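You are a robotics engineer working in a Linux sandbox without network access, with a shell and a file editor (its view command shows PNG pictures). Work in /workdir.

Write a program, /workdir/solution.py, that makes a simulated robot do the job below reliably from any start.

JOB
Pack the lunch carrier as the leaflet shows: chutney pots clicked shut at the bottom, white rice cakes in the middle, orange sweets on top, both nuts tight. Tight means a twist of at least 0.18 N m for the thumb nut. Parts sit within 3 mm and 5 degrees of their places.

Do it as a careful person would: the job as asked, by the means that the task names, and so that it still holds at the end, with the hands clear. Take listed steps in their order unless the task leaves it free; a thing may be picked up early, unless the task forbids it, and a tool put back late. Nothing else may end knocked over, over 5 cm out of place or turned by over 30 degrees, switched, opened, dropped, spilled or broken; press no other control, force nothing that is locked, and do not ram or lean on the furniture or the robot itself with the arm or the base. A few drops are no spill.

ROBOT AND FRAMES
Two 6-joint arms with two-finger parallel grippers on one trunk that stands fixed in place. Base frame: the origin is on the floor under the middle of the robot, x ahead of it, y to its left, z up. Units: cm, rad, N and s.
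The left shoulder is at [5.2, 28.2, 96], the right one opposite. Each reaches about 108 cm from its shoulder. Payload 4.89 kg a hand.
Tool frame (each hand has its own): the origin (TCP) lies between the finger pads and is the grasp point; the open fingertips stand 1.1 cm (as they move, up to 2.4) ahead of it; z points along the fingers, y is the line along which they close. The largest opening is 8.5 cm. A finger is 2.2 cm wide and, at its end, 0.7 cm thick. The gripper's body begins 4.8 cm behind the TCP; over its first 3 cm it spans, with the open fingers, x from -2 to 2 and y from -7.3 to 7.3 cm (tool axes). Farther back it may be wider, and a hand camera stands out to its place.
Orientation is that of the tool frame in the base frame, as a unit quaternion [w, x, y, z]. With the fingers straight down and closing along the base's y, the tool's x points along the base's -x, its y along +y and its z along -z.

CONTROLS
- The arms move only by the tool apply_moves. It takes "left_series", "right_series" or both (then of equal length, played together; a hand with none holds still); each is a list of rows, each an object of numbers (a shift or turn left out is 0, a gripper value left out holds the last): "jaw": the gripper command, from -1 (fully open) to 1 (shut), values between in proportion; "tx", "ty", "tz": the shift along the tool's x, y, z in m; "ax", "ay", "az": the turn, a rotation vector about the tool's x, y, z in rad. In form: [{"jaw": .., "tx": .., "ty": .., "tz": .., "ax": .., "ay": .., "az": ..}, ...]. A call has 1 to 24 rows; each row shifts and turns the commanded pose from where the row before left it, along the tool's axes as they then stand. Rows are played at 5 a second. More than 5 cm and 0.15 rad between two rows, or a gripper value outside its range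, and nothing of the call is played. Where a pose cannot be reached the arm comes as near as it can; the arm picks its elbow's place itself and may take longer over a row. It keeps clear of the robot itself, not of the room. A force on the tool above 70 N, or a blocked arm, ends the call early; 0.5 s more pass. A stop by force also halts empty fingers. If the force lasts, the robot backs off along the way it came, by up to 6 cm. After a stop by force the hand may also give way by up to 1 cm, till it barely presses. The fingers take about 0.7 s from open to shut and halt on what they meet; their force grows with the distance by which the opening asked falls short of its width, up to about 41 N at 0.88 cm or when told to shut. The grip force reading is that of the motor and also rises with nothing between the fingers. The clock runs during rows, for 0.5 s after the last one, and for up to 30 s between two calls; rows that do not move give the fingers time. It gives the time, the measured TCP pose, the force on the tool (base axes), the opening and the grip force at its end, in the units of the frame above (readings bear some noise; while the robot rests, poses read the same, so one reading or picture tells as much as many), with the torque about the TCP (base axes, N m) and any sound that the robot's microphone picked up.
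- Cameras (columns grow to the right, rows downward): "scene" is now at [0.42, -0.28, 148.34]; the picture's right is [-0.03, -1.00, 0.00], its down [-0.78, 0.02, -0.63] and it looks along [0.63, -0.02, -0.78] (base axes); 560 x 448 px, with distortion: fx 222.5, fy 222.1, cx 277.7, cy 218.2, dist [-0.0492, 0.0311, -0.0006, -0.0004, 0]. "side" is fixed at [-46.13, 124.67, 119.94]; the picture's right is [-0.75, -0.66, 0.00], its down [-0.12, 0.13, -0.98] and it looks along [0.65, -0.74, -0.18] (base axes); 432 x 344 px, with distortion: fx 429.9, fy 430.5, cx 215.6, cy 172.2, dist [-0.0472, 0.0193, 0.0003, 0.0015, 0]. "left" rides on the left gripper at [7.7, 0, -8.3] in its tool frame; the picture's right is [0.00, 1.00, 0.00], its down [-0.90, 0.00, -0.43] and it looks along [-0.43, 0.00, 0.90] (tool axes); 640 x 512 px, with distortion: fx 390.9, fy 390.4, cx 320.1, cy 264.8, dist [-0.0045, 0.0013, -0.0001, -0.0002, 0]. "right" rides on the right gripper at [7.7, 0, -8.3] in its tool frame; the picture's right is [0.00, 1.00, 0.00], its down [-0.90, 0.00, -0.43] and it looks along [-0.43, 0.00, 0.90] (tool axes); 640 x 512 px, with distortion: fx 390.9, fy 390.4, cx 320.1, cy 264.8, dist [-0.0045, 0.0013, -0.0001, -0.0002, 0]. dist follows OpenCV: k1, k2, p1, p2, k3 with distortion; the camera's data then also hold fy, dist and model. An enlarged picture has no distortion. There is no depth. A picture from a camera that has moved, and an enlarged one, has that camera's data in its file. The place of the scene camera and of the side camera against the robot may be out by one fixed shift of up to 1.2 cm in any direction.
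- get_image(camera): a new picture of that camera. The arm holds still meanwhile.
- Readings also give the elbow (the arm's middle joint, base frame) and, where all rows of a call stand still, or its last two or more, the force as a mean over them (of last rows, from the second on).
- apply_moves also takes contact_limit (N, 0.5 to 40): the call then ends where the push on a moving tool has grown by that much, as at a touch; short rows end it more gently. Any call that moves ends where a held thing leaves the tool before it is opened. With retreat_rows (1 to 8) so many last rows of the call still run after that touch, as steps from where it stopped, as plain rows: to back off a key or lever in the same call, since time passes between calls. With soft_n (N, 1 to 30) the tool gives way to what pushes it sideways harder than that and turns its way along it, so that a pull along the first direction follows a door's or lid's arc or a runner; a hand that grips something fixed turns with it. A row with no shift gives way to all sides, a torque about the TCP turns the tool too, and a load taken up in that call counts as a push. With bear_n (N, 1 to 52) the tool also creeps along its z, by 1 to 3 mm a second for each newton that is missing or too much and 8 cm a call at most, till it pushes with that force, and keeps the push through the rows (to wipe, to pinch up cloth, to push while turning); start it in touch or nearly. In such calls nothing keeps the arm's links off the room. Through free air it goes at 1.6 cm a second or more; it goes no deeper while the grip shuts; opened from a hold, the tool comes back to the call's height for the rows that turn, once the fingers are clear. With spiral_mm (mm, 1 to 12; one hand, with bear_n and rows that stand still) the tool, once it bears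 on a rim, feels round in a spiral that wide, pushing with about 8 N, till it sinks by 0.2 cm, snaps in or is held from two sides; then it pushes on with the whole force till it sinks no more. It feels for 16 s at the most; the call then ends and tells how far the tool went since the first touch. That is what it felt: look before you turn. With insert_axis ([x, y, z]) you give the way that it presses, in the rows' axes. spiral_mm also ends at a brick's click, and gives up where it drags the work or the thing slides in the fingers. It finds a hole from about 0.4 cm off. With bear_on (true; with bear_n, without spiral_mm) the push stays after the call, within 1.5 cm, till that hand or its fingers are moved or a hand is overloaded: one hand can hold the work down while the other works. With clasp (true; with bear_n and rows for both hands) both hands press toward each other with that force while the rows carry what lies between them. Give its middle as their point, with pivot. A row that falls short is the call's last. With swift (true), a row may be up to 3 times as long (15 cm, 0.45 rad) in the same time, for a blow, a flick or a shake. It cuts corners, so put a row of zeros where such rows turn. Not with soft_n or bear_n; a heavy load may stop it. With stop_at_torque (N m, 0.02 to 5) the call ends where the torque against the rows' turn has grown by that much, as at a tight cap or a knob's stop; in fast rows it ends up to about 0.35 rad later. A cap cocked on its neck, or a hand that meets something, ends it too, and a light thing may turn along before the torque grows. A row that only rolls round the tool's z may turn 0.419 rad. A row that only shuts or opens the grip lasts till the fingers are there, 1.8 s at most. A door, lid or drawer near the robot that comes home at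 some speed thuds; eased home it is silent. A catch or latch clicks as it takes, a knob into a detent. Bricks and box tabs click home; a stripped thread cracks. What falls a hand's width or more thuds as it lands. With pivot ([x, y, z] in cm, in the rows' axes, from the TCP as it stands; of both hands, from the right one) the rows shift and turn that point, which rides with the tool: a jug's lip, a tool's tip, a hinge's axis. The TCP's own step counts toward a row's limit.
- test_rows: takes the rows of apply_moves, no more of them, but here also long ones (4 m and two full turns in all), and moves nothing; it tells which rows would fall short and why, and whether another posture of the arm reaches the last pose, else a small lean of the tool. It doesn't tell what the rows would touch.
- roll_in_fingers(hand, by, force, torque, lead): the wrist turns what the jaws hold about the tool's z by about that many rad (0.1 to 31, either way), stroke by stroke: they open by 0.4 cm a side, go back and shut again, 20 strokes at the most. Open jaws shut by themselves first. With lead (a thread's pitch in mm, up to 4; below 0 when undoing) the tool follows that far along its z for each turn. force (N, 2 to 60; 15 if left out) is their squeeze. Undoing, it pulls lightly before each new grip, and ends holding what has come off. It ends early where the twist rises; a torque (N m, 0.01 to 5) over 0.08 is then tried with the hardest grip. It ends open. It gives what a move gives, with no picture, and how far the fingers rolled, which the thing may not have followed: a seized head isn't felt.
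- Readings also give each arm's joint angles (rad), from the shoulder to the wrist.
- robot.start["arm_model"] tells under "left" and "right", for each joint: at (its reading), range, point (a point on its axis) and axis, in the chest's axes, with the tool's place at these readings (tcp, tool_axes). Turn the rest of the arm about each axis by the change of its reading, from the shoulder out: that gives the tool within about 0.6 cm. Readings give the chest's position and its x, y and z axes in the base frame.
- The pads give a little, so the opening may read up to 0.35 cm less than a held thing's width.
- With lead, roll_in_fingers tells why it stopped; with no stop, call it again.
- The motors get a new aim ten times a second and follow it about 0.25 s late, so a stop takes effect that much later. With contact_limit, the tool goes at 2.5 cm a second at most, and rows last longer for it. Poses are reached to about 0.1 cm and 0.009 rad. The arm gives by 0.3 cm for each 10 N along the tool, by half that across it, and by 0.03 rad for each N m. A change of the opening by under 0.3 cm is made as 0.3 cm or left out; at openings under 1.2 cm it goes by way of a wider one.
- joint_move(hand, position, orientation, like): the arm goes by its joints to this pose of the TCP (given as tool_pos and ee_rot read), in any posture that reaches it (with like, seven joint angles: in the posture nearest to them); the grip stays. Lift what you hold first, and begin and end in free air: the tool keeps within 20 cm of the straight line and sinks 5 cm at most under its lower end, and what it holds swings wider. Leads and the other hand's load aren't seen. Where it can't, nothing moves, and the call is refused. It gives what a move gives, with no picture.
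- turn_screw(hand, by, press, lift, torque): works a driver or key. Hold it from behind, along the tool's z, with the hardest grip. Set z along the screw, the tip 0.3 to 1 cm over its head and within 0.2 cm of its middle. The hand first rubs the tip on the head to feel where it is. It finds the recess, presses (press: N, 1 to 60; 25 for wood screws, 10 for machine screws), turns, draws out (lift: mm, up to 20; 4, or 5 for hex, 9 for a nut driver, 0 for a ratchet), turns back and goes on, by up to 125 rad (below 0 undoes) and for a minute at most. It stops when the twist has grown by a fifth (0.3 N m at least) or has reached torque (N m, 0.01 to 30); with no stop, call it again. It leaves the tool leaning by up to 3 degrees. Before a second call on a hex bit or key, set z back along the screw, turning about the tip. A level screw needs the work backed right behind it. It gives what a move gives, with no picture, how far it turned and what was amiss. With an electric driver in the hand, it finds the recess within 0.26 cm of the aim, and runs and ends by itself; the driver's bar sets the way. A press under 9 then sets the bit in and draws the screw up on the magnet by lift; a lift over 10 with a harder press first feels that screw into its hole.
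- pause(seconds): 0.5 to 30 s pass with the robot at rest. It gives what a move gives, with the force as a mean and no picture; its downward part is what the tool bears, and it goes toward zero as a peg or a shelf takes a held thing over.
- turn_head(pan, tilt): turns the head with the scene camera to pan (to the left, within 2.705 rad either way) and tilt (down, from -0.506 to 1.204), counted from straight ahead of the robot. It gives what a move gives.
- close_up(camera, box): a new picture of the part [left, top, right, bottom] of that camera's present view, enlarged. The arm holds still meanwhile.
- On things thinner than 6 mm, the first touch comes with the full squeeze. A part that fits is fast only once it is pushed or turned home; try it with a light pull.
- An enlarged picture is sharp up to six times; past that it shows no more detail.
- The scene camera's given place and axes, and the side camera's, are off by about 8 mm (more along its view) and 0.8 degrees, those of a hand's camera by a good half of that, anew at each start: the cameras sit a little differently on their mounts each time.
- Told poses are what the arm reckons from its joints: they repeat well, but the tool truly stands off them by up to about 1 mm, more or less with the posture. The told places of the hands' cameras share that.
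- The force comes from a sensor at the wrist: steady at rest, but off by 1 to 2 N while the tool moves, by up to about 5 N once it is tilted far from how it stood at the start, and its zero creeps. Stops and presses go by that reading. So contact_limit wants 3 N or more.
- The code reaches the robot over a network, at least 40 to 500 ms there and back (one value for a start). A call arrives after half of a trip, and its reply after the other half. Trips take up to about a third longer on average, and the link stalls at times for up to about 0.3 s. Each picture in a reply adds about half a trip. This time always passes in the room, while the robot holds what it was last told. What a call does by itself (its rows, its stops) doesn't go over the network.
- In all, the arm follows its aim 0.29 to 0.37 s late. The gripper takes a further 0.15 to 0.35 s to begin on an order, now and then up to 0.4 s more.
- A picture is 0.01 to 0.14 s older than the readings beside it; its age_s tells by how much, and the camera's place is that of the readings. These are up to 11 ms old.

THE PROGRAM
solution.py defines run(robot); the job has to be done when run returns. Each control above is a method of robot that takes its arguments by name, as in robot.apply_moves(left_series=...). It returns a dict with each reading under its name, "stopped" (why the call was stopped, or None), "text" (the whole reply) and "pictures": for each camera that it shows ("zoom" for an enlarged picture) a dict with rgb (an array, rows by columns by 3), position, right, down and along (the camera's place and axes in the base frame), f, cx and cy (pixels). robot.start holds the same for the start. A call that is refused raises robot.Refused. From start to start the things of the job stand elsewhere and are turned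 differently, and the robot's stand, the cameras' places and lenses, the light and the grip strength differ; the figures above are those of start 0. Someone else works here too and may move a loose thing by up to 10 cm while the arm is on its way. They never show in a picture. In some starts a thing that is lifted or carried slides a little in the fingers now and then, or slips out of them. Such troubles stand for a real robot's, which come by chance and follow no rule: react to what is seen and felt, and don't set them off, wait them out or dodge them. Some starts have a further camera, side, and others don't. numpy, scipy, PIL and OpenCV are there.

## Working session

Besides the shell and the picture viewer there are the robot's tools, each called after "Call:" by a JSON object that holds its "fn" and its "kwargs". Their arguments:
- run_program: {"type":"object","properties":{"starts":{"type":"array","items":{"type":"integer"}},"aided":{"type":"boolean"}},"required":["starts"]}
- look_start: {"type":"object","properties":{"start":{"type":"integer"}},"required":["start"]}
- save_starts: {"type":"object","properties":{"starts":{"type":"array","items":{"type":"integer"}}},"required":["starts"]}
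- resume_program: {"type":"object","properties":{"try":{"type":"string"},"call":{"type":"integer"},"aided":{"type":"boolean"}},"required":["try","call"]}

Start 0 reads:
time: 0.0
left_tool_pos: [65.0, 25.15, 102.37]
left_ee_rot: [0.001, 0.0, 1.0, 0.0]
left_ft_force: [0.0, 0.0, 0.0]
left_moment: [0.0, 0.0, 0.0]
left_grip_width: 8.51
left_gripper_force: 0.0
left_joint angles: [0.058, 0.286, 0.0, 1.548, 1.836, 1.571, 0.058]
left_elbow: [17.91, 40.61, 136.81]
right_tool_pos: [54.11, -31.05, 100.13]
right_ee_rot: [0.0, 0.001, 1.0, 0.0]
right_ft_force: [0.0, 0.0, 0.0]
right_moment: [0.0, 0.0, 0.0]
right_grip_width: 8.51
right_gripper_force: 0.1
right_joint angles: [-0.051, 0.023, 0.0, 1.918, 1.939, 1.571, -0.049]
right_elbow: [7.01, -41.3, 138.5]
chest position: [-0.01, -0.0, 96.01]
chest axes: [[1.0, 0.0, 0.0], [0.0, 1.0, 0.0], [0.0, 0.0, 1.0]]
head pan, tilt: [-0.03, 0.89]
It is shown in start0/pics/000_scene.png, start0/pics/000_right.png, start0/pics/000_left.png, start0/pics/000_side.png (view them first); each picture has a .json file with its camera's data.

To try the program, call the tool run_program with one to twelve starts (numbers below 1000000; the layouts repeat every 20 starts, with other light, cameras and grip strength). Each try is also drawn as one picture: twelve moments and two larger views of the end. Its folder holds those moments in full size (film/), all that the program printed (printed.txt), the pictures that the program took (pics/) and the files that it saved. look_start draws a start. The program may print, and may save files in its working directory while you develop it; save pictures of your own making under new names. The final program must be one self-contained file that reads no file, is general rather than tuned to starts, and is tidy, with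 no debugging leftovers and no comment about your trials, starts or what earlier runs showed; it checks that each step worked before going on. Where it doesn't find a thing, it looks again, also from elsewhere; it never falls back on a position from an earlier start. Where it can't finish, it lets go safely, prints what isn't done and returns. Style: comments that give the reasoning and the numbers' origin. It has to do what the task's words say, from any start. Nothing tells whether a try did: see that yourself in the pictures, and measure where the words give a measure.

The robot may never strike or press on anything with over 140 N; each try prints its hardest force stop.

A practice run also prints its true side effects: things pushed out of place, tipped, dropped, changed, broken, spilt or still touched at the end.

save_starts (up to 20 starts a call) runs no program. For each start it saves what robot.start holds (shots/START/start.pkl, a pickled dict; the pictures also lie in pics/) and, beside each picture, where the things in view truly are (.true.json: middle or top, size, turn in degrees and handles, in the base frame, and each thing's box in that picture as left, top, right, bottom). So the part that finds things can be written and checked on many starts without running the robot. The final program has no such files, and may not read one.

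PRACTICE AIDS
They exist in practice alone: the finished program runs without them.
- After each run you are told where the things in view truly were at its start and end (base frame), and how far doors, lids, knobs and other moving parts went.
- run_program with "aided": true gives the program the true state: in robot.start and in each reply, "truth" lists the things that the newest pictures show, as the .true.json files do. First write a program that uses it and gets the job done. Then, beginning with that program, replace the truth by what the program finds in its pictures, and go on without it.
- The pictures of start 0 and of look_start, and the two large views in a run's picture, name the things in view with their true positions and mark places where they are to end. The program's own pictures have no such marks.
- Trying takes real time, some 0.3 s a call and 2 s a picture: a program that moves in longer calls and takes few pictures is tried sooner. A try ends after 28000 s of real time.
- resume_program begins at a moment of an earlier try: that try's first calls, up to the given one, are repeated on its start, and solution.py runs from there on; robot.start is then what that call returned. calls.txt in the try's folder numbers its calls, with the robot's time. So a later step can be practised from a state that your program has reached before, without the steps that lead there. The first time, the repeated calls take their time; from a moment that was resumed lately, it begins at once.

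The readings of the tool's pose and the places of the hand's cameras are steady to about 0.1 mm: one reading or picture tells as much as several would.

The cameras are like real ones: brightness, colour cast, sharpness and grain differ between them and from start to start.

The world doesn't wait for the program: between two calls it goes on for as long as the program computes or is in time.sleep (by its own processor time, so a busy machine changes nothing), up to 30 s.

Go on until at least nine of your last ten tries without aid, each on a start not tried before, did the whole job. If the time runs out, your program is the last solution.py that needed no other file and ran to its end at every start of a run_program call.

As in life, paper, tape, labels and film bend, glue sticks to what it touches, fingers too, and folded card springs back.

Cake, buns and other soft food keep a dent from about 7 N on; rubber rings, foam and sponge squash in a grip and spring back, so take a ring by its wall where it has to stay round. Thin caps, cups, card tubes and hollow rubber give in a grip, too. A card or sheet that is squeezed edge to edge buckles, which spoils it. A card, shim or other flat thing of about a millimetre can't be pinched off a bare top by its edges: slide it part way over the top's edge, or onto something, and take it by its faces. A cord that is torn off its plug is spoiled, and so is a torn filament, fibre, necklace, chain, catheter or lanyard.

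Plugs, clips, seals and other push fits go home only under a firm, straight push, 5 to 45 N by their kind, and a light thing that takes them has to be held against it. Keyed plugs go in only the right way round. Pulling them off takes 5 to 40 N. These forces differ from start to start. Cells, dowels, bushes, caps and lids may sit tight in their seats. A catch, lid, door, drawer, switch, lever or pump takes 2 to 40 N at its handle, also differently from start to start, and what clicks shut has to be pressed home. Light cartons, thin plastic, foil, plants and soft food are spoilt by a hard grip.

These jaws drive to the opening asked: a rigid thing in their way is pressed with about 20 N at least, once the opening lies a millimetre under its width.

```bash
cd /workdir; ls -laR . | head -50; cat start0/pics/*.json; nproc; free -g
```

```text
.:
total 16
drwxr-xr-x  4 agent agent 4096 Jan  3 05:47 .
drwxr-xr-x 22 root  root  4096 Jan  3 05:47 ..
drwxr-xr-x  2 agent agent 4096 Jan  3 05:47 pics
drwxr-xr-x  3 agent agent 4096 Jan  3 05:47 start0

./pics:
total 8
drwxr-xr-x 2 agent agent 4096 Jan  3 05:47 .
drwxr-xr-x 4 agent agent 4096 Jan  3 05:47 ..

./start0:
total 12
drwxr-xr-x 3 agent agent 4096 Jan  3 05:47 .
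drwxr-xr-x 4 agent agent 4096 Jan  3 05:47 ..
drwxr-xr-x 2 agent agent 4096 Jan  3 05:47 pics

./start0/pics:
total 1356
drwxr-xr-x 2 agent agent   4096 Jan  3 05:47 .
drwxr-xr-x 3 agent agent   4096 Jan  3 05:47 ..
-rw-r--r-- 1 agent agent    274 Jan  1  1970 000_left.json
-rw-r--r-- 1 agent agent 418195 Jan  1  1970 000_left.png
-rw-r--r-- 1 agent agent    273 Jan  1  1970 000_right.json
-rw-r--r-- 1 agent agent 395025 Jan  1  1970 000_right.png
-rw-r--r-- 1 agent agent    275 Jan  1  1970 000_scene.json
-rw-r--r-- 1 agent agent 303818 Jan  1  1970 000_scene.png
-rw-r--r-- 1 agent agent    275 Jan  1  1970 000_side.json
-rw-r--r-- 1 agent agent 236417 Jan  1  1970 000_side.png
{"position": [57.18, 25.16, 110.66], "right": [-0.002, 1.0, -0.0012], "down": [0.9027, 0.0023, 0.4304], "along": [0.4304, -0.0002, -0.9027], "f": 390.9, "cx": 320.1, "cy": 264.8, "fy": 390.4, "dist": [-0.0045, 0.0013, -0.0001, -0.0002, 0], "model": "radial", "age_s": 0.033}{"position": [46.56, -31.03, 108.3], "right": [-0.0009, 1.0, -0.0016], "down": [0.903, 0.0014, 0.4296], "along": [0.4296, -0.0011, -0.903], "f": 390.9, "cx": 320.1, "cy": 264.8, "fy": 390.4, "dist": [-0.0045, 0.0013, -0.0001, -0.0002, 0], "model": "radial", "age_s": 0.025}{"position": [0.42, -0.28, 148.34], "right": [-0.0302, -0.9995, 0.0], "down": [-0.7765, 0.0235, -0.6297], "along": [0.6294, -0.019, -0.7768], "f": 222.5, "cx": 277.7, "cy": 218.2, "fy": 222.1, "dist": [-0.0492, 0.0311, -0.0006, -0.0004, 0], "model": "radial", "age_s": 0.032}{"position": [-46.13, 124.67, 119.94], "right": [-0.7547, -0.656, 0.0], "down": [-0.1152, 0.1325, -0.9845], "along": [0.6458, -0.743, -0.1756], "f": 429.9, "cx": 215.6, "cy": 172.2, "fy": 430.5, "dist": [-0.0472, 0.0193, 0.0003, 0.0015, 0], "model": "radial", "age_s": 0.048}2
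               total        used        free      shared  buff/cache   available
Mem:               3           0           3           0           0           3
Swap:              0           0           0
```

View /workdir/start0/pics/000_scene.png

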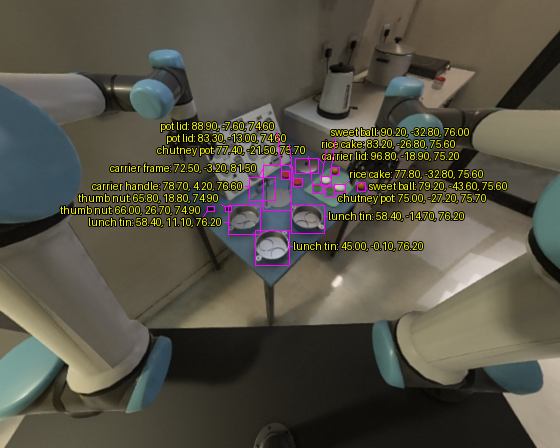

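View /workdir/start0/pics/000_right.png

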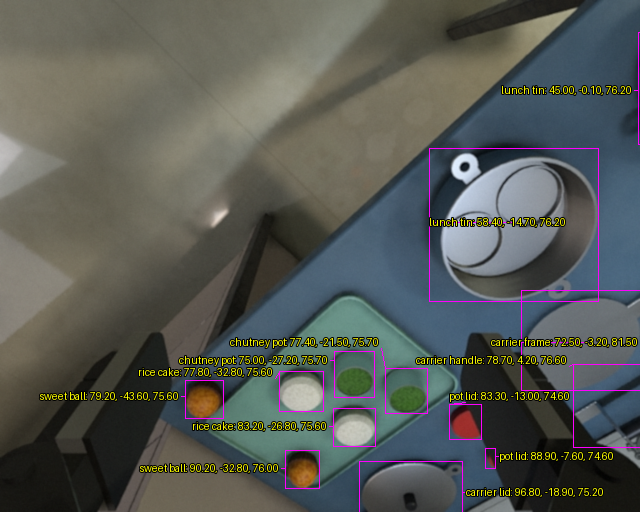

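View /workdir/start0/pics/000_left.png

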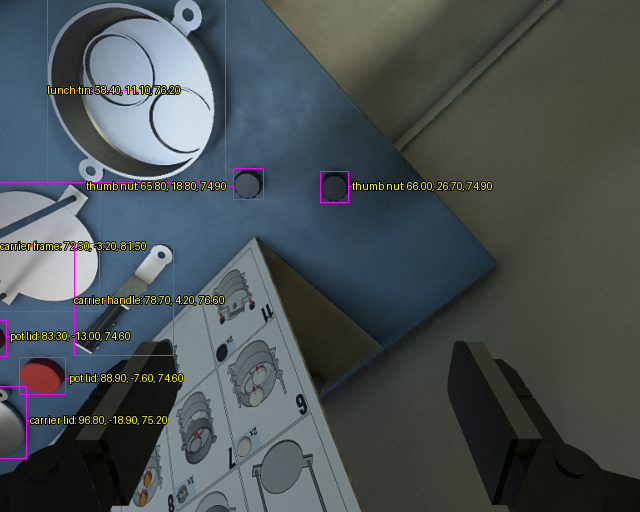

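View /workdir/start0/pics/000_side.png

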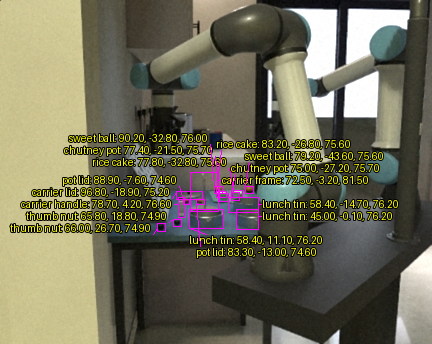

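Call:
{"fn": "save_starts", "kwargs": {"starts": [0,1,2,3,4,5,6,7,8,9,10,11,12,13,14,15,16,17,18,19]}}

```text
shots/0: start.pkl, pics/000_scene.true.json, pics/000_right.true.json, pics/000_left.true.json, pics/000_side.true.json
shots/1: start.pkl, pics/000_scene.true.json, pics/000_right.true.json, pics/000_left.true.json, pics/000_side.true.json
shots/2: start.pkl, pics/000_scene.true.json, pics/000_right.true.json, pics/000_left.true.json, pics/000_side.true.json
shots/3: start.pkl, pics/000_scene.true.json, pics/000_right.true.json, pics/000_left.true.json, pics/000_side.true.json
shots/4: start.pkl, pics/000_scene.true.json, pics/000_right.true.json, pics/000_left.true.json, pics/000_side.true.json
shots/5: start.pkl, pics/000_scene.true.json, pics/000_right.true.json, pics/000_left.true.json, pics/000_side.true.json
shots/6: start.pkl, pics/000_scene.true.json, pics/000_right.true.json, pics/000_left.true.json, pics/000_side.true.json
shots/7: start.pkl, pics/000_scene.true.json, pics/000_right.true.json, pics/000_left.true.json, pics/000_side.true.json
shots/8: start.pkl, pics/000_scene.true.json, pics/000_right.true.json, pics/000_left.true.json, pics/000_side.true.json
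shots/9: start.pkl, pics/000_scene.true.json, pics/000_right.true.json, pics/000_left.true.json, pics/000_side.true.json
shots/10: start.pkl, pics/000_scene.true.json, pics/000_right.true.json, pics/000_left.true.json, pics/000_side.true.json
shots/11: start.pkl, pics/000_scene.true.json, pics/000_right.true.json, pics/000_left.true.json, pics/000_side.true.json
shots/12: start.pkl, pics/000_scene.true.json, pics/000_right.true.json, pics/000_left.true.json, pics/000_side.true.json
shots/13: start.pkl, pics/000_scene.true.json, pics/000_right.true.json, pics/000_left.true.json, pics/000_side.true.json
shots/14: start.pkl, pics/000_scene.true.json, pics/000_right.true.json, pics/000_left.true.json, pics/000_side.true.json
shots/15: start.pkl, pics/000_scene.true.json, pics/000_right.true.json, pics/000_left.true.json, pics/000_side.true.json
shots/16: start.pkl, pics/000_scene.true.json, pics/000_right.true.json, pics/000_left.true.json, pics/000_side.true.json
shots/17: start.pkl, pics/000_scene.true.json, pics/000_right.true.json, pics/000_left.true.json, pics/000_side.true.json
shots/18: start.pkl, pics/000_scene.true.json, pics/000_right.true.json, pics/000_left.true.json, pics/000_side.true.json
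shots/19: start.pkl, pics/000_scene.true.json, pics/000_right.true.json, pics/000_left.true.json, pics/000_side.true.json
```

```bash
cd /workdir; ls shots/0/pics; cat shots/0/pics/000_scene.true.json; python3 -c "
import pickle
d=pickle.load(open('shots/0/start.pkl','rb'))
for k,v in d.items():
    if k=='pictures':
        for c,p in v.items(): print(c,{a:(b if a!='rgb' else b.shape) for a,b in p.items()})
    else: print(k,':',v)
"; python3 -V; pip list 2>/dev/null
```

```text
000_left.json
000_left.png
000_left.true.json
000_right.json
000_right.png
000_right.true.json
000_scene.json
000_scene.png
000_scene.true.json
000_side.json
000_side.png
000_side.true.json
{"time_s": 0.0, "things": [{"name": "carrier frame", "centre": [72.5, -3.2, 81.5], "size": [16.8, 12.0, 14.9], "yaw": -44.0, "tilt": 0, "foot_top_z": [74.0, 88.9], "box": [263, 165, 291, 210]}, {"name": "lunch tin", "centre": [58.4, -14.7, 76.2], "size": [16.8, 12.4, 4.4], "yaw": 44.0, "tilt": 0, "foot_top_z": [74.0, 78.4], "box": [291, 205, 324, 233]}, {"name": "lunch tin", "centre": [45.0, -0.1, 76.2], "size": [16.8, 12.4, 4.4], "yaw": -42.0, "tilt": 0, "foot_top_z": [74.0, 78.4], "box": [255, 230, 289, 265]}, {"name": "lunch tin", "centre": [58.4, 11.1, 76.2], "size": [16.8, 12.4, 4.4], "yaw": -41.0, "tilt": 0, "foot_top_z": [74.0, 78.4], "box": [228, 205, 260, 234]}, {"name": "carrier lid", "centre": [96.8, -18.9, 75.2], "size": [16.8, 12.5, 2.4], "yaw": -46.0, "tilt": 0, "foot_top_z": [74.0, 76.4], "box": [295, 158, 318, 173]}, {"name": "carrier handle", "centre": [78.7, 4.2, 76.6], "size": [17.0, 2.2, 5.3], "yaw": -43.0, "tilt": 0, "foot_top_z": [74.0, 79.3], "box": [249, 177, 275, 200]}, {"name": "chutney pot", "centre": [75.0, -27.2, 75.7], "size": [4.0, 4.0, 2.7], "yaw": -43.0, "tilt": 0, "foot_top_z":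 [74.4, 77.1], "box": [325, 186, 334, 196]}, {"name": "rice cake", "centre": [77.8, -32.8, 75.6], "size": [4.8, 4.7, 2.4], "yaw": 138.0, "tilt": 0, "foot_top_z": [74.4, 76.8], "box": [334, 184, 345, 192]}, {"name": "sweet ball", "centre": [79.2, -43.6, 75.6], "size": [4.2, 4.1, 3.3], "yaw": 32.0, "tilt": 0, "foot_top_z": [74.0, 77.3], "box": [357, 182, 365, 191]}, {"name": "chutney pot", "centre": [77.4, -21.5, 75.7], "size": [4.0, 4.0, 2.7], "yaw": 138.0, "tilt": 0, "foot_top_z": [74.4, 77.1], "box": [312, 184, 322, 193]}, {"name": "rice cake", "centre": [83.2, -26.8, 75.6], "size": [4.8, 4.7, 2.4], "yaw": 138.0, "tilt": 0, "foot_top_z": [74.4, 76.8], "box": [321, 176, 331, 185]}, {"name": "sweet ball", "centre": [90.2, -32.8, 76.0], "size": [4.2, 4.1, 3.3], "yaw": -122.0, "tilt": 0, "foot_top_z": [74.4, 77.7], "box": [331, 167, 339, 175]}, {"name": "pot lid", "centre": [83.3, -13.0, 74.6], "size": [4.6, 4.6, 1.2], "yaw": 128.0, "tilt": 0, "foot_top_z": [74.0, 75.2], "box": [293, 178, 302, 186]}, {"name": "thumb nut", "centre": [66.0, 26.7, 74.9], "size": [2.6, 2.6, 1.9], "yaw": -93.0, "tilt": 0, "foot_top_z": [74.0, 75.9], "box": [207, 206, 214, 211]}, {"name": "pot lid", "centre": [88.9, -7.6, 74.6], "size": [4.6, 4.6, 1.2], "yaw": 161.0, "tilt": 0, "foot_top_z": [74.0, 75.2], "box": [281, 171, 289, 179]}, {"name": "thumb nut", "centre": [65.8, 18.8, 74.9], "size": [2.6, 2.6, 1.9], "yaw": 71.0, "tilt": 0, "foot_top_z": [74.0, 75.9], "box": [225, 206, 231, 211]}]}stopped : None
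text : time: 0.0
left_tool_pos: [65.0, 25.15, 102.37]
left_ee_rot: [0.001, 0.0, 1.0, 0.0]
left_ft_force: [0.0, 0.0, 0.0]
left_moment: [0.0, 0.0, 0.0]
left_grip_width: 8.51
left_gripper_force: 0.0
left_joint angles: [0.058, 0.286, 0.0, 1.548, 1.836, 1.571, 0.058]
left_elbow: [17.91, 40.61, 136.81]
right_tool_pos: [54.11, -31.05, 100.13]
right_ee_rot: [0.0, 0.001, 1.0, 0.0]
right_ft_force: [0.0, 0.0, 0.0]
right_moment: [0.0, 0.0, 0.0]
right_grip_width: 8.51
right_gripper_force: 0.1
right_joint angles: [-0.051, 0.023, 0.0, 1.918, 1.939, 1.571, -0.049]
right_elbow: [7.01, -41.3, 138.5]
chest position: [-0.01, -0.0, 96.01]
chest axes: [[1.0, 0.0, 0.0], [0.0, 1.0, 0.0], [0.0, 0.0, 1.0]]
head pan, tilt: [-0.03, 0.89]
time : 0.0
left_tool_pos : [65.0, 25.15, 102.37]
left_ee_rot : [0.001, 0.0, 1.0, 0.0]
left_ft_force : [0.0, 0.0, 0.0]
left_moment : [0.0, 0.0, 0.0]
left_grip_width : 8.51
left_gripper_force : 0.0
left_joint angles : [0.058, 0.286, 0.0, 1.548, 1.836, 1.571, 0.058]
left_elbow : [17.91, 40.61, 136.81]
right_tool_pos : [54.11, -31.05, 100.13]
right_ee_rot : [0.0, 0.001, 1.0, 0.0]
right_ft_force : [0.0, 0.0, 0.0]
right_moment : [0.0, 0.0, 0.0]
right_grip_width : 8.51
right_gripper_force : 0.1
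right_joint angles : [-0.051, 0.023, 0.0, 1.918, 1.939, 1.571, -0.049]
right_elbow : [7.01, -41.3, 138.5]
chest position : [-0.01, -0.0, 96.01]
chest axes : [[1.0, 0.0, 0.0], [0.0, 1.0, 0.0], [0.0, 0.0, 1.0]]
head pan, tilt : [-0.03, 0.89]
scene {'position': array([  0.42,  -0.28, 148.34]), 'right': array([-0.0302, -0.9995,  0.    ]), 'down': array([-0.7765,  0.0235, -0.6297]), 'along': array([ 0.6294, -0.019 , -0.7768]), 'f': 222.5, 'cx': 277.7, 'cy': 218.2, 'fy': 222.1, 'dist': array([-0.0492,  0.0311, -0.0006, -0.0004,  0.    ]), 'model': 'radial', 'age_s': 0.032, 'rgb': (448, 560, 3)}
right {'position': array([ 46.56, -31.03, 108.3 ]), 'right': array([-9.0e-04,  1.0e+00, -1.6e-03]), 'down': array([0.903 , 0.0014, 0.4296]), 'along': array([ 0.4296, -0.0011, -0.903 ]), 'f': 390.9, 'cx': 320.1, 'cy': 264.8, 'fy': 390.4, 'dist': array([-0.0045,  0.0013, -0.0001, -0.0002,  0.    ]), 'model': 'radial', 'age_s': 0.025, 'rgb': (512, 640, 3)}
left {'position': array([ 57.18,  25.16, 110.66]), 'right': array([-0.002 ,  1.    , -0.0012]), 'down': array([0.9027, 0.0023, 0.4304]), 'along': array([ 4.304e-01, -2.000e-04, -9.027e-01]), 'f': 390.9, 'cx': 320.1, 'cy': 264.8, 'fy': 390.4, 'dist': array([-0.0045,  0.0013, -0.0001, -0.0002,  0.    ]), 'model': 'radial', 'age_s': 0.033, 'rgb': (512, 640, 3)}
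side {'position': array([-46.13, 124.67, 119.94]), 'right': array([-0.7547, -0.656 ,  0.    ]), 'down': array([-0.1152,  0.1325, -0.9845]), 'along': array([ 0.6458, -0.743 , -0.1756]), 'f': 429.9, 'cx': 215.6, 'cy': 172.2, 'fy': 430.5, 'dist': array([-0.0472,  0.0193,  0.0003,  0.0015,  0.    ]), 'model': 'radial', 'age_s': 0.048, 'rgb': (344, 432, 3)}
arm_model : {'left': {'at': [0.05794, 0.28641, 0.0, 1.54793, 1.83539, 1.57062, 0.05812], 'range': [[-2.96706, 2.96706], [-1.65806, 1.95477], [0.0, 0.0], [0.03491, 2.86234], [-1.15192, 4.76475], [-2.96706, 2.96706], [-3.05433, 3.05433]], 'point': [[6.0, 42.0, 0.0], [5.2, 28.22, 0.0], [5.2, 28.22, 0.0], [17.95, 40.61, 40.77], [55.73, 38.41, 30.55], [54.99, 25.73, 30.55], [64.99, 25.15, 20.56]], 'axis': [[0.0, 0.0, -1.0], [0.0579, 0.9983, 0.0], [0.0, 0.0, 0.0], [0.0579, 0.9983, 0.0], [-0.0579, -0.9983, 0.0], [0.9983, -0.0579, 0.0009], [-0.0009, 0.0003, 1.0]], 'slides': [False, False, False, False, False, False, False], 'tcp': [65.0, 25.15, 6.36], 'tool_axes': [[-1.0, -0.0001, -0.0009], [-0.0001, 1.0, -0.0003], [0.0009, -0.0003, -1.0]]}, 'right': {'at': [-0.05061, 0.02234, 0.0, 1.91777, 1.93993, 1.57132, -0.04957], 'range': [[-2.96706, 2.96706], [-1.65806, 1.95477], [0.0, 0.0], [0.03491, 2.86234], [-1.15192, 4.76475], [-2.96706, 2.96706], [-3.05433, 3.05433]], 'point': [[6.0, -42.0, 0.0], [6.7, -28.22, 0.0], [6.7, -28.22, 0.0], [6.98, -41.35, 42.49], [43.49, -43.2, 28.34], [44.14, -30.51, 28.34], [54.12, -31.02, 18.34]], 'axis': [[0.0, 0.0, 1.0], [0.0505, 0.9987, 0.0], [0.0, 0.0, 0.0], [0.0505, 0.9987, 0.0], [-0.0505, -0.9987, 0.0], [-0.9987, 0.0505, 0.0002], [-0.0002, -0.0006, -1.0]], 'slides': [False, False, False, False, False, False, False], 'tcp': [54.12, -31.03, 4.13], 'tool_axes': [[-1.0, 0.001, 0.0002], [0.001, 1.0, -0.0006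], [-0.0002, -0.0006, -1.0]]}}
Python 3.13.15
```

```bash
cd /workdir; mkdir -p tmp; python3 -c "
from PIL import Image
W=Image.new('RGB',(5*400,4*320))
for i in range(20):
    im=Image.open(f'shots/{i}/pics/000_scene.png').resize((400,320))
    W.paste(im,((i%5)*400,(i//5)*320))
W.save('tmp/all_scene.png')
"
```

```text
(no output)
```

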